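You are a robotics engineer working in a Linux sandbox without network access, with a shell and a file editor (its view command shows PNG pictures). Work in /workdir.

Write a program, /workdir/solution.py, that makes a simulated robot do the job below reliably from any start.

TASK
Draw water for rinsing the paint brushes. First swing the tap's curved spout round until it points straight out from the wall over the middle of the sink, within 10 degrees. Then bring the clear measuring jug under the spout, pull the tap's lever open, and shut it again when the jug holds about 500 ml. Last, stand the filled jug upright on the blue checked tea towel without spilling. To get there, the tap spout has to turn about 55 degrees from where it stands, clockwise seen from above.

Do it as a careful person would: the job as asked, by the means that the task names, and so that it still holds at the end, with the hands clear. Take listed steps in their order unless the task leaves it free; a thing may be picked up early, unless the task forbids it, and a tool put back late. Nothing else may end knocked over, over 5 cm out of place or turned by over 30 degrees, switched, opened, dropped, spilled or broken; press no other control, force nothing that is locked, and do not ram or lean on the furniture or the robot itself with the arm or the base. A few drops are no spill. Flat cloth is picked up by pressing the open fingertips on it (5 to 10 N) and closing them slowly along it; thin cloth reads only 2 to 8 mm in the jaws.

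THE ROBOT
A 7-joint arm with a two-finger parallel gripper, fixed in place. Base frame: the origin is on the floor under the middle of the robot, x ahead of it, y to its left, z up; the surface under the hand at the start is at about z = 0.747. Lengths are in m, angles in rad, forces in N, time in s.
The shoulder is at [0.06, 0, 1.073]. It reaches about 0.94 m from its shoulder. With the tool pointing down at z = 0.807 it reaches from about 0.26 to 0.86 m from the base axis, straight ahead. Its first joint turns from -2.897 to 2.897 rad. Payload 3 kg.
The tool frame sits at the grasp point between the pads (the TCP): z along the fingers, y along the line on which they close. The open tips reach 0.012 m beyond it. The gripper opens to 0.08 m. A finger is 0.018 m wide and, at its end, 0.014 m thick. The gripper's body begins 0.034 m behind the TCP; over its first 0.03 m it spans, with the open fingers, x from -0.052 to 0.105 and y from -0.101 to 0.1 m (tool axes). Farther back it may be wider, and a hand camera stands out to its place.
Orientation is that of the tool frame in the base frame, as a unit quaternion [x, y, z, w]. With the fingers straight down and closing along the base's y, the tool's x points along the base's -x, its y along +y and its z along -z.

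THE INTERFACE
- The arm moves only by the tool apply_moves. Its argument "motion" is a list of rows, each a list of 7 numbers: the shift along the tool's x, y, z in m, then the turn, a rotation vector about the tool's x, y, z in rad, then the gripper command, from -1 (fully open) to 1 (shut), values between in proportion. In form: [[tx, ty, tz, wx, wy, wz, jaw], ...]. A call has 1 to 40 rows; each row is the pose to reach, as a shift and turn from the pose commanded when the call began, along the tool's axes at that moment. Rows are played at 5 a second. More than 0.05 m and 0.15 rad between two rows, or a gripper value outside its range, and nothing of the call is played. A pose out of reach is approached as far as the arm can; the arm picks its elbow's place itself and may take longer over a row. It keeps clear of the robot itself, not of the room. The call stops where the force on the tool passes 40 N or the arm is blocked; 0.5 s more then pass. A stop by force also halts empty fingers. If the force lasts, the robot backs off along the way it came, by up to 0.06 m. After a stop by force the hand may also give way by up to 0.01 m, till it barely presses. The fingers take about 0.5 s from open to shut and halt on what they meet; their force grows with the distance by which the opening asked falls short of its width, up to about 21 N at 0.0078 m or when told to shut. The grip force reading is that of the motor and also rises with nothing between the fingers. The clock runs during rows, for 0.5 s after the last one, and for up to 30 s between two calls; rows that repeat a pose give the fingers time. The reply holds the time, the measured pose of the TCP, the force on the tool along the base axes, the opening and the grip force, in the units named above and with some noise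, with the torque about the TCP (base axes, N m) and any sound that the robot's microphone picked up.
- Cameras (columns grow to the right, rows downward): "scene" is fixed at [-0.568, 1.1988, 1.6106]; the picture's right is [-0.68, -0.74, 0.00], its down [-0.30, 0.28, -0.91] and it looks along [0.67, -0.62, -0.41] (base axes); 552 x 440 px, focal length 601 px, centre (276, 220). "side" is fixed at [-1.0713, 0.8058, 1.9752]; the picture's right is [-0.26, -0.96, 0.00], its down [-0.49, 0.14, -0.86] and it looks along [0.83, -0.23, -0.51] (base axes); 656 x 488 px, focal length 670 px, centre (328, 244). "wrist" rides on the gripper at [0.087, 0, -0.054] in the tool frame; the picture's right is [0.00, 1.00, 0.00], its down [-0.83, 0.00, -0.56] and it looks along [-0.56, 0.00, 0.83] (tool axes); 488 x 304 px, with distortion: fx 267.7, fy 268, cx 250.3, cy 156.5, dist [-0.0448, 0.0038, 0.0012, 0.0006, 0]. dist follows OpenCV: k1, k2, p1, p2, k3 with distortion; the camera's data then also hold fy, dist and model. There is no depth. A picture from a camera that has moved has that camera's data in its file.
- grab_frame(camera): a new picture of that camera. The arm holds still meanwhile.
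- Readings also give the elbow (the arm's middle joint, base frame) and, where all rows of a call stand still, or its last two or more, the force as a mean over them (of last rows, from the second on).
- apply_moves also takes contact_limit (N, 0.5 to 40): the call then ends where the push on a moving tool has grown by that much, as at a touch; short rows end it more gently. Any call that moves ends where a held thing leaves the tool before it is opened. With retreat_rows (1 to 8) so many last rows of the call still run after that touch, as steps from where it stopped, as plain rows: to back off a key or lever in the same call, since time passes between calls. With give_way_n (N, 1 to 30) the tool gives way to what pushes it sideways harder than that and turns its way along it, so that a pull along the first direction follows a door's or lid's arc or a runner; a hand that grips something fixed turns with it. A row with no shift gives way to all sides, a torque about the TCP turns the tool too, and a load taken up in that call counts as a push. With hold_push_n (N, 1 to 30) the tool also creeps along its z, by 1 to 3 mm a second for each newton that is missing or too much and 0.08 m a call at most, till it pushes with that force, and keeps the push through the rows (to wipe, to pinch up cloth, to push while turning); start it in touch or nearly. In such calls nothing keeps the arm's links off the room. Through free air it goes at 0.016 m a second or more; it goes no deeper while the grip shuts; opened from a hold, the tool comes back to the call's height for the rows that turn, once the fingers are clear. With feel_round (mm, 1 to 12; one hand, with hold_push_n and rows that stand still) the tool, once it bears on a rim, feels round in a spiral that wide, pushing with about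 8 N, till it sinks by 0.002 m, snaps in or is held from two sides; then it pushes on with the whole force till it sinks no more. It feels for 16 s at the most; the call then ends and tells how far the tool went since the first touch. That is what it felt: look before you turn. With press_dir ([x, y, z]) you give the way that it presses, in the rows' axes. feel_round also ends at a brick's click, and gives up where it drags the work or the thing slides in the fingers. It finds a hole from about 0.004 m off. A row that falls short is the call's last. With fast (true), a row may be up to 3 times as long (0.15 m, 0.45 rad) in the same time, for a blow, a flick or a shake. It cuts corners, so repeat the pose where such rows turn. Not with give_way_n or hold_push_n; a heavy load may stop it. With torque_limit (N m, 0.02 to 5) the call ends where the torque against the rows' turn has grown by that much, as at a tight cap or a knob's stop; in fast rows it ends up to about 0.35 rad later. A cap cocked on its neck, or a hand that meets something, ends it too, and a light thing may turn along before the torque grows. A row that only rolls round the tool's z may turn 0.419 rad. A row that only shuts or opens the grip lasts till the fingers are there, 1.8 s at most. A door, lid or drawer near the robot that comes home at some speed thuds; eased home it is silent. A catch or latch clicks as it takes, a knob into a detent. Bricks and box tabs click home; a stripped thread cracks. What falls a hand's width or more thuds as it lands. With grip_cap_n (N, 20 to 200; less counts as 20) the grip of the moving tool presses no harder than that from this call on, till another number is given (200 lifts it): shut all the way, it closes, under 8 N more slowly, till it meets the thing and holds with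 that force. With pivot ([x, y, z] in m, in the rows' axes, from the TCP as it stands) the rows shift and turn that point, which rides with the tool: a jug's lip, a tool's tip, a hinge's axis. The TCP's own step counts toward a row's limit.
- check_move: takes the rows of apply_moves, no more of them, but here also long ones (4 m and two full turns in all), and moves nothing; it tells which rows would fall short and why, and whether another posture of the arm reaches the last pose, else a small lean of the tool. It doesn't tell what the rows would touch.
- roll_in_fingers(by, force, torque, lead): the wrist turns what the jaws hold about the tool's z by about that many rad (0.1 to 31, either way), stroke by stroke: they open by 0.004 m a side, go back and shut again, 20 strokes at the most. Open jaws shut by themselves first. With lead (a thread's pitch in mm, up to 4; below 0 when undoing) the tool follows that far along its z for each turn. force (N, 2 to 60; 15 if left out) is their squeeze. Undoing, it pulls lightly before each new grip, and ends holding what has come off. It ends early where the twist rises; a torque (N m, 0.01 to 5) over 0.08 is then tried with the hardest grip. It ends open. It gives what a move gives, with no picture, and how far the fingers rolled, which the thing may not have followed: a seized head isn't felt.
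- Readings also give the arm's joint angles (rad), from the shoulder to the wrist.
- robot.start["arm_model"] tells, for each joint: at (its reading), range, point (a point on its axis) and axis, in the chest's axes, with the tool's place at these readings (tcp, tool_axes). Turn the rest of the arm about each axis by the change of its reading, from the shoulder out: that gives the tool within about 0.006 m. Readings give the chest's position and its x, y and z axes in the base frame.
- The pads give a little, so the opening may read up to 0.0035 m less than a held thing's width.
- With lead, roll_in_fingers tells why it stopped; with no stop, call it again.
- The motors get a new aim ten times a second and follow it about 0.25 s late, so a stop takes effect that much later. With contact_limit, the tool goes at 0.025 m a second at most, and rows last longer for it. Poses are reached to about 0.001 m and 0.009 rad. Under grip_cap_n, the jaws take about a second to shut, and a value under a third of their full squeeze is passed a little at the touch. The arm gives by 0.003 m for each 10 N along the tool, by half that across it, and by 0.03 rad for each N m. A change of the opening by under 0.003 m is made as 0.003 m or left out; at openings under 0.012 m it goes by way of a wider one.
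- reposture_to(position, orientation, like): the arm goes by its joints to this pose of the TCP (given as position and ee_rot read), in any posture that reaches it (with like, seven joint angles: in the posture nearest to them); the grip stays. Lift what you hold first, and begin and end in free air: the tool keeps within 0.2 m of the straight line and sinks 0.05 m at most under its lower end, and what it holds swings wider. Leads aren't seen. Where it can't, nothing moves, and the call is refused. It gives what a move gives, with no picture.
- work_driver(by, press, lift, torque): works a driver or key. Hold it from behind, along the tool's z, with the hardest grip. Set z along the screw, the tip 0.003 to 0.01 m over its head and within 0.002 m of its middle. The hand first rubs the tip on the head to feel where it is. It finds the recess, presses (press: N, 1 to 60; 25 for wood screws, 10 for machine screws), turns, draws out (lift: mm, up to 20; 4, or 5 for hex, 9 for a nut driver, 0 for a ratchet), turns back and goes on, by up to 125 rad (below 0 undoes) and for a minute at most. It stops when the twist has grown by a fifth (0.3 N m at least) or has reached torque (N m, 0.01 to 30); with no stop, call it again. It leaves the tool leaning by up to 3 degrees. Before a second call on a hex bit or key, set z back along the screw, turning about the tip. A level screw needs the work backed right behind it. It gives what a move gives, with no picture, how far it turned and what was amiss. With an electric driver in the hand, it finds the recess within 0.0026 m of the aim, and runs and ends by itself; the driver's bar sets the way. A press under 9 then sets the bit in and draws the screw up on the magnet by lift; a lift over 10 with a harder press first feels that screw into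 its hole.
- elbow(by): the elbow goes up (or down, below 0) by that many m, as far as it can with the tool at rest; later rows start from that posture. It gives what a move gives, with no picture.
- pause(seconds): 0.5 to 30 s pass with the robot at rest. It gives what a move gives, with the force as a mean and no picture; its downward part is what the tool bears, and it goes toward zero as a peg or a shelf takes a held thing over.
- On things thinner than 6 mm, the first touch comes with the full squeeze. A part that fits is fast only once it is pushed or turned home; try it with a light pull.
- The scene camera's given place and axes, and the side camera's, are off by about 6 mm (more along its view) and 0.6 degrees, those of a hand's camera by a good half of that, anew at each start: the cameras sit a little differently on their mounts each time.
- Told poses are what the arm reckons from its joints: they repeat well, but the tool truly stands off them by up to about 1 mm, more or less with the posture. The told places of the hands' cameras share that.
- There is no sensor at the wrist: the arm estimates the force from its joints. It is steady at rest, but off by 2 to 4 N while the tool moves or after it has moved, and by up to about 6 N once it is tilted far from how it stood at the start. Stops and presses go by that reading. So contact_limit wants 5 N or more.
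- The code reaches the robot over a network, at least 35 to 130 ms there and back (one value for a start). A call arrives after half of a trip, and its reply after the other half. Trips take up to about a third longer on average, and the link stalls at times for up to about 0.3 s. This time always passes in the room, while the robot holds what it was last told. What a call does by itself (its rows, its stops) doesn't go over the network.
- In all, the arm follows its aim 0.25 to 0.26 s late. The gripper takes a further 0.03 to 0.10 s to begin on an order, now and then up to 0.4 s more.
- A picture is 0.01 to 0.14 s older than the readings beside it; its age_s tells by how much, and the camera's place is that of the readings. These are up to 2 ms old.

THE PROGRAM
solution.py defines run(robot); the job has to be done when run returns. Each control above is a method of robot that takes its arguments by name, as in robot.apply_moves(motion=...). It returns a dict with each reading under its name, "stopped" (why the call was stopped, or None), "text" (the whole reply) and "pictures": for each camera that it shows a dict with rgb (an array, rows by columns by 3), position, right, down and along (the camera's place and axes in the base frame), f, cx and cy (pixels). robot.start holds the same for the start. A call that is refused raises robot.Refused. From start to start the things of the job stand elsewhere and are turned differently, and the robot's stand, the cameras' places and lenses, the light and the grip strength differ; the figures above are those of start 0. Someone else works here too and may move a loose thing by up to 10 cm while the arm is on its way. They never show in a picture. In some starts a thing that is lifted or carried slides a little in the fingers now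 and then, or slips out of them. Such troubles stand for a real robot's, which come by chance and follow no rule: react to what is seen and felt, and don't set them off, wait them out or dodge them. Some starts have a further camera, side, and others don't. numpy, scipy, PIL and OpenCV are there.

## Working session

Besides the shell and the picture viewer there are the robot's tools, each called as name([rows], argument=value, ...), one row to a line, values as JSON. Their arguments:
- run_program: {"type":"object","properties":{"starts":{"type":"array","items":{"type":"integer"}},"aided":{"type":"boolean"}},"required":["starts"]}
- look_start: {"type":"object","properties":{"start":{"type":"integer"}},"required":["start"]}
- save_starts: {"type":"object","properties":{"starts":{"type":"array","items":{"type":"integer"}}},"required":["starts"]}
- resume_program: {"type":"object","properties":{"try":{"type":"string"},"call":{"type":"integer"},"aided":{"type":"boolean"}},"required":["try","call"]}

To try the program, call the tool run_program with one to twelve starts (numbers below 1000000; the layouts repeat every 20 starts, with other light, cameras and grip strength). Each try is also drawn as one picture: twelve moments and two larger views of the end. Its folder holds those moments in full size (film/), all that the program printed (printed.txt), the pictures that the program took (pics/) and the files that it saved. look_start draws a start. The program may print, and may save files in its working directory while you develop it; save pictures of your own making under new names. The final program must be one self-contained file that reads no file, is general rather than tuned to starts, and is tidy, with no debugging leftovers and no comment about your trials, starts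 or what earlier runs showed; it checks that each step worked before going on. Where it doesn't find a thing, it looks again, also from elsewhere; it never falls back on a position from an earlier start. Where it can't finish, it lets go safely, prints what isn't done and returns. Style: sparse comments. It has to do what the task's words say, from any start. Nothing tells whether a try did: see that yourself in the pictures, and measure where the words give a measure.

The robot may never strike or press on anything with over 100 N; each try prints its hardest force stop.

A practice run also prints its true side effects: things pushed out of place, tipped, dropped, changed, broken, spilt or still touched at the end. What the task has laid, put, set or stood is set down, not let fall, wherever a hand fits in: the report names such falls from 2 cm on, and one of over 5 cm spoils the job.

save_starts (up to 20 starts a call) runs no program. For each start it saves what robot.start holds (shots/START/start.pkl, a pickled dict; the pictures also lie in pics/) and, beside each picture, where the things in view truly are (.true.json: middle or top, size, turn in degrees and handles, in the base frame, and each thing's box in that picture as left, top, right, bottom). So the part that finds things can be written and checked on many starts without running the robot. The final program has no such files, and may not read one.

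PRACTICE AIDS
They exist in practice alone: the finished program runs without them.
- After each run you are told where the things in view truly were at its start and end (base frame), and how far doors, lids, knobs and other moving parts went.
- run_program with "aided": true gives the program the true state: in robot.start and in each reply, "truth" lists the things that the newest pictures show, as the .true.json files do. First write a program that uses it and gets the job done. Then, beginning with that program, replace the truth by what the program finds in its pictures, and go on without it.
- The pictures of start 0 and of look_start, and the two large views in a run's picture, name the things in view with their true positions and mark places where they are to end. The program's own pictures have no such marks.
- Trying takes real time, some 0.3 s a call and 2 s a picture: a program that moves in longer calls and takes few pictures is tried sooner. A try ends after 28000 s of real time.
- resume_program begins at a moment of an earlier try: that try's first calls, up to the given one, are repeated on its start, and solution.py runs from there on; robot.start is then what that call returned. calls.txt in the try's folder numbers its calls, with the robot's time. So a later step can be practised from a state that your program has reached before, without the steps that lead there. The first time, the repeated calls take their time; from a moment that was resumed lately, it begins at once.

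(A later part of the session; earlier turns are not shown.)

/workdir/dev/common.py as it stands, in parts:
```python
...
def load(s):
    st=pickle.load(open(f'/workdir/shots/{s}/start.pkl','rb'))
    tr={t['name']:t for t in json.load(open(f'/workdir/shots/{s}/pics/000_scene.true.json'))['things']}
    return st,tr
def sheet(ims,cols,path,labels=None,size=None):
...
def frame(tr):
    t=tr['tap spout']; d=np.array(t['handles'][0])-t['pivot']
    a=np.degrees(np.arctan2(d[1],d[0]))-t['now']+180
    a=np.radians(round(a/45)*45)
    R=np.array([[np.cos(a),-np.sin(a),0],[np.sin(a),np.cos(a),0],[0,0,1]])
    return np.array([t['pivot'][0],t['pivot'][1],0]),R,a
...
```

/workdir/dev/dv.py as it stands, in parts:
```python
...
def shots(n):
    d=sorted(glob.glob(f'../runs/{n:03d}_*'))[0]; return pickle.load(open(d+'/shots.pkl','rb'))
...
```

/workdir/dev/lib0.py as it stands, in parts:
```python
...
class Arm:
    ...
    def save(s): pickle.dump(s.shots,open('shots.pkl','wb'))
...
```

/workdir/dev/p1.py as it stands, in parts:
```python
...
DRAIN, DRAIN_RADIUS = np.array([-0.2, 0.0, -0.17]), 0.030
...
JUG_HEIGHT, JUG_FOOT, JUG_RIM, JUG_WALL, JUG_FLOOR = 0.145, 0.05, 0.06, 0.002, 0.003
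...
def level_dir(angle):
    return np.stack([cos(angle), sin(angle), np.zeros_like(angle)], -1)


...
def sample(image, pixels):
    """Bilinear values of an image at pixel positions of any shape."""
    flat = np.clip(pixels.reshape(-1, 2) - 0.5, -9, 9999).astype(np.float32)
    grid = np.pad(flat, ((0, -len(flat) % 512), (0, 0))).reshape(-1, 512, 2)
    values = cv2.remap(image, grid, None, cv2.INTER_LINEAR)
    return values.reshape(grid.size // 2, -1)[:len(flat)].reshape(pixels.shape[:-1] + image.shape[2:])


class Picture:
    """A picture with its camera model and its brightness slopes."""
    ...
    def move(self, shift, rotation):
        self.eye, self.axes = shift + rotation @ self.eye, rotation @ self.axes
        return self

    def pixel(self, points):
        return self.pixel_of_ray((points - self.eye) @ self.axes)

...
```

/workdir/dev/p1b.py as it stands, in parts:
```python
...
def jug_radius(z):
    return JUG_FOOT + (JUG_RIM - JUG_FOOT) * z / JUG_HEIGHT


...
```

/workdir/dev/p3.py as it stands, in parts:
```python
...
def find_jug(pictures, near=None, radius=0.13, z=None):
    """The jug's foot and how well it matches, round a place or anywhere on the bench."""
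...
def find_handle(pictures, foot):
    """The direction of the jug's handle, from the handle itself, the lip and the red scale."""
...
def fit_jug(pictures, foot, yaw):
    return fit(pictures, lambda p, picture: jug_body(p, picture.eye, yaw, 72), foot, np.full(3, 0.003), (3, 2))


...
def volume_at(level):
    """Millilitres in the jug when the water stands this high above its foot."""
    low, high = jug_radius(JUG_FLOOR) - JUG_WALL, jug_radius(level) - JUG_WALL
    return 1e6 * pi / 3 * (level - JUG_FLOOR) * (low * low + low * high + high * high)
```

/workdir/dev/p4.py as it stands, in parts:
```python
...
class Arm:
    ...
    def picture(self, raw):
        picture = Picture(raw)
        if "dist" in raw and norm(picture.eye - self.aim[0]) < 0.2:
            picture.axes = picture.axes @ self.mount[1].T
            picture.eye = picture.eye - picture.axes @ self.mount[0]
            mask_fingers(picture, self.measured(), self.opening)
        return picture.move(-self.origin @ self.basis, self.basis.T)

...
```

```bash
cd /workdir/dev; grep -n "def rim_pose" -A12 lib0.py; cat > t6.py <<'EOF'
from dv import *
S=shots(5); print([p.get('tag') for p in S])
st,tr=load(6); o,R,a=frame(tr)
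p0=S[0]; 
def bp(p):
    P=Picture(p); return P.move(-R.T@(o+.91*Z),R.T)
E=bp(S[0]); foot,m=find_jug([E],near=DRAIN,radius=.03); print(foot,m); yaw=find_handle([E],foot); foot=fit_jug([E],foot,yaw); print(foot,np.degrees(yaw))
hs=np.arange(0,.145,.0005); b=np.arctan2(*(E.eye-foot)[1::-1]); th=b+np.linspace(-pi/2,1.5*pi,240)
pts=foot+(jug_radius(hs)-JUG_WALL)[:,None,None]*level_dir(th)+hs[:,None,None]*Z
rows=[]
for k in (5,7,9,12):
    P=bp(S[k]); A=np.log(sample(P.rgb,P.pixel(pts))+5); B=np.log(sample(E.rgb,E.pixel(pts))+5); D=A-B
    ch=D[...,2]*.5+D[...,1]*.5-D[...,0]
    rows.append(np.hstack([np.clip(np.exp(A)*1.5,0,255),np.clip(128+D*300,0,255),np.dstack([np.clip(60+ch*900,0,255)]*3),np.dstack([np.clip(128+D.mean(2)*400,0,255)]*3)])[::-1].astype(np.uint8))
Image.fromarray(np.vstack(rows)).save('t.png')
sheet([S[k]['rgb'][::-1,::-1] for k in (0,5,9,12)],2,'t2.png')
EOF
python3 t6.py
```

```text
54:def rim_pose(c,phi,side,lean,depth,taper=r(4)):
55-    """c: foot centre; phi: direction axis->grip"""
56-    h=phi+side*np.pi/2
57-    R=Rot.from_rotvec(taper*np.cross(UP,dirv(phi))).as_matrix()@hand(h,lean)
58-    return c+UP*(0.145-depth)+dirv(phi)*(0.059-0.069*depth),R
59-def things(p):
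60-    T=p['truth']; T=T['things'] if isinstance(T,dict) else T
61-    return {t['name']:t for t in T}
['empty', 'pre lever', '', 'lever', 'open', 't 66.9', 't 69.7', 't 72.5', 't 75.2', 't 78.0', '', 'shut', 'full']
[-0.201  0.007 -0.173] 0.6272305114319948
[-0.2015  0.0065 -0.1723] 248.0
```

View /workdir/dev/t.png

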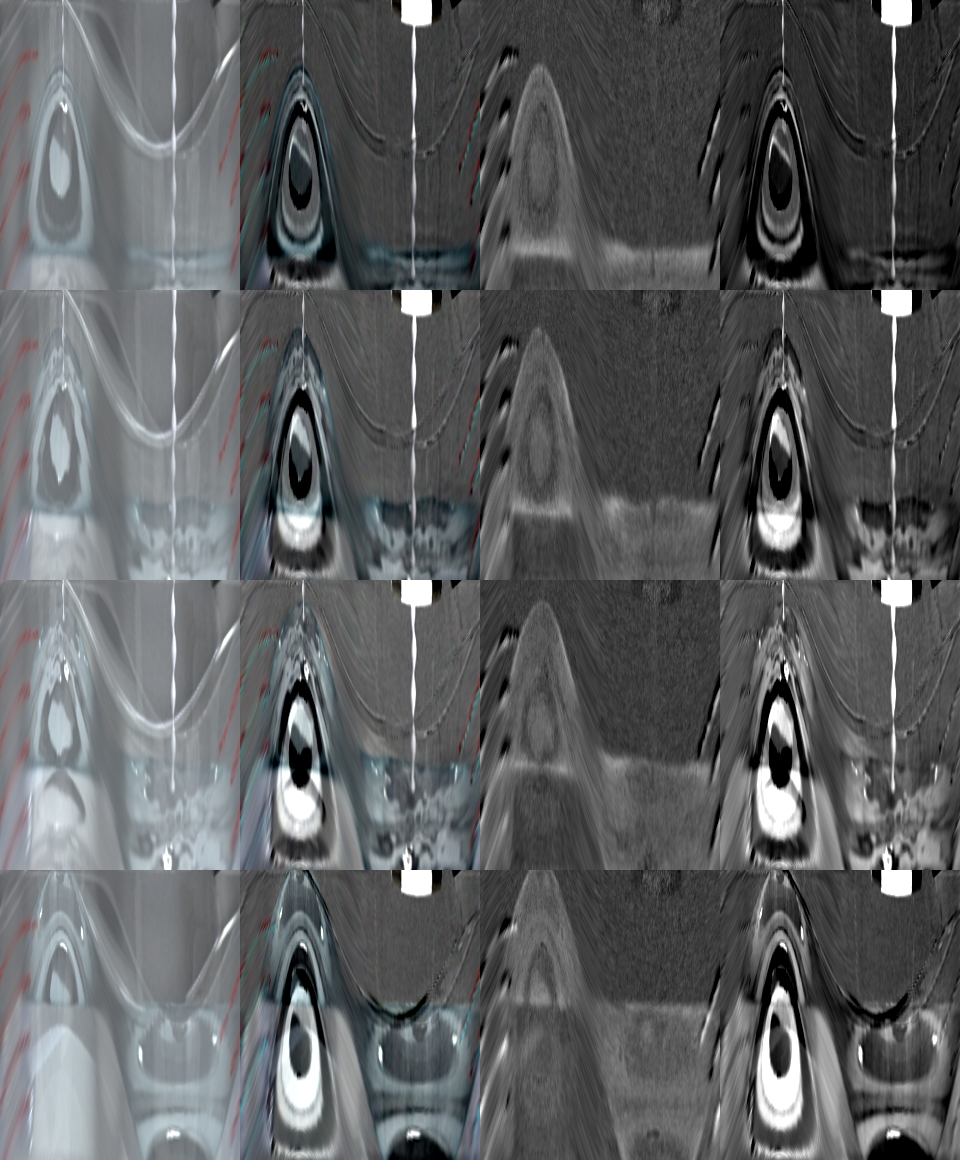

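View /workdir/dev/t2.png

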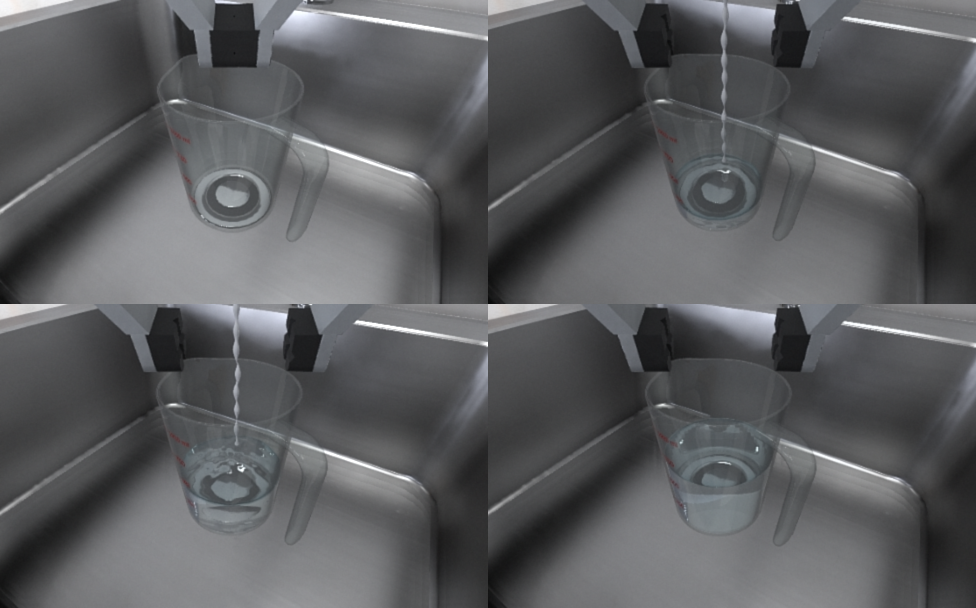

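```bash
cd /workdir/dev; cat >> p3.py <<'EOF'


def find_level(empty, picture, foot):
    """How high the water stands above the jug's foot, from the tint that it adds; None if none shows."""
    heights = np.arange(-0.004, JUG_HEIGHT, 0.0005)[:, None, None]
    around = np.arctan2(*(picture.eye - foot)[1::-1]) + np.r_[np.linspace(-1.1, 1.1, 60), np.linspace(2, 2 * pi - 2, 60)]
    wall = foot + (jug_radius(heights) - JUG_WALL) * level_dir(around) + heights * Z
    now, before = (np.log(sample(p.rgb, p.pixel(wall)) + 5) @ [-1, 0.5, 0.5] for p in (picture, empty))
    tint = np.float32(np.clip(now - before - np.median(now - before), -0.15, 0.15))
    step = cv2.filter2D(tint, -1, np.r_[np.ones(8), 0, -np.ones(8)][:, None] / 8)
    near, far = -step[:, :60].mean(1), step[:, 60:].mean(1)
    scores = (far + 0.6 * near)[12:-12]
    DBG.append((heights[far.argmax(),0,0],far.max(),heights[near.argmax(),0,0],near.max(),scores.max()))
    return float(heights[12 + scores.argmax(), 0, 0]) if scores.max() > 0.02 else None
EOF
cat > t7.py <<'EOF'
from dv import *
DBG=[]
for run,s,e,ks in ((5,6,0,(5,6,7,8,9,12)),(6,8,14,(17,18,19,20,21,23))):
    S=shots(run); st,tr=load(s); o,R,a=frame(tr)
    def bp(p):
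        P=Picture(p); return P.move(-R.T@(o+.91*Z),R.T)
    E=bp(S[e]); foot,m=find_jug([E],near=DRAIN,radius=.1); yaw=find_handle([E],foot); foot=fit_jug([E],foot,yaw); print(foot,m,np.degrees(yaw))
    for k in ks:
        h=find_level(E,bp(S[k]),foot); print(S[k]['tag'],S[k].get('clock'),h,h and round(volume_at(h)),np.array(DBG[-1]))
EOF
python3 t7.py
```

```text
[-0.2015  0.0065 -0.1723] 0.6272305114319927 248.0Traceback (most recent call last):
  File "/workdir/dev/t7.py", line 9, in <module>
    h=find_level(E,bp(S[k]),foot); print(S[k]['tag'],S[k].get('clock'),h,h and round(volume_at(h)),np.array(DBG[-1]))
  File "<string>", line 451, in find_level
NameError: name 'DBG' is not defined
```

```bash
cd /workdir/dev; echo "DBG=[]" >> dv.py; sed -i '/^DBG=\[\]/d' t7.py; python3 t7.py
```

```text
[-0.2015  0.0065 -0.1723] 0.6272305114319927 248.0
t 66.9 66.9 0.0195 123 [0.021  0.0478 0.016  0.0429 0.0472]
t 69.7 69.7 0.028 189 [0.029  0.0406 0.0245 0.0283 0.0375]
t 72.5 72.5 None None [0.04   0.0326 0.0315 0.0368 0.0192]
t 75.2 75.2 0.0465 338 [0.047  0.0399 0.0405 0.0282 0.0316]
t 78.0 78.0 None None [0.055  0.0345 0.048  0.0316 0.0182]
full 92.7 0.0775 604 [0.078  0.0433 0.077  0.0299 0.0599]
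[-0.1253  0.0266 -0.1664] 0.21423529574729225 80.0
t 8.7 78.7 None None [0.0135 0.0066 0.0825 0.005  0.0073]
t 10.3 80.3 None None [0.0945 0.0067 0.1205 0.0048 0.0079]
t 11.9 81.9 None None [0.0935 0.0089 0.082  0.005  0.0071]
t 13.5 83.5 None None [0.0935 0.007  0.057  0.005  0.0062]
t 15.2 85.2 None None [0.0935 0.0074 0.1115 0.0056 0.0095]
full 97.5 None None [0.0135 0.008  0.1035 0.0049 0.0074]
```

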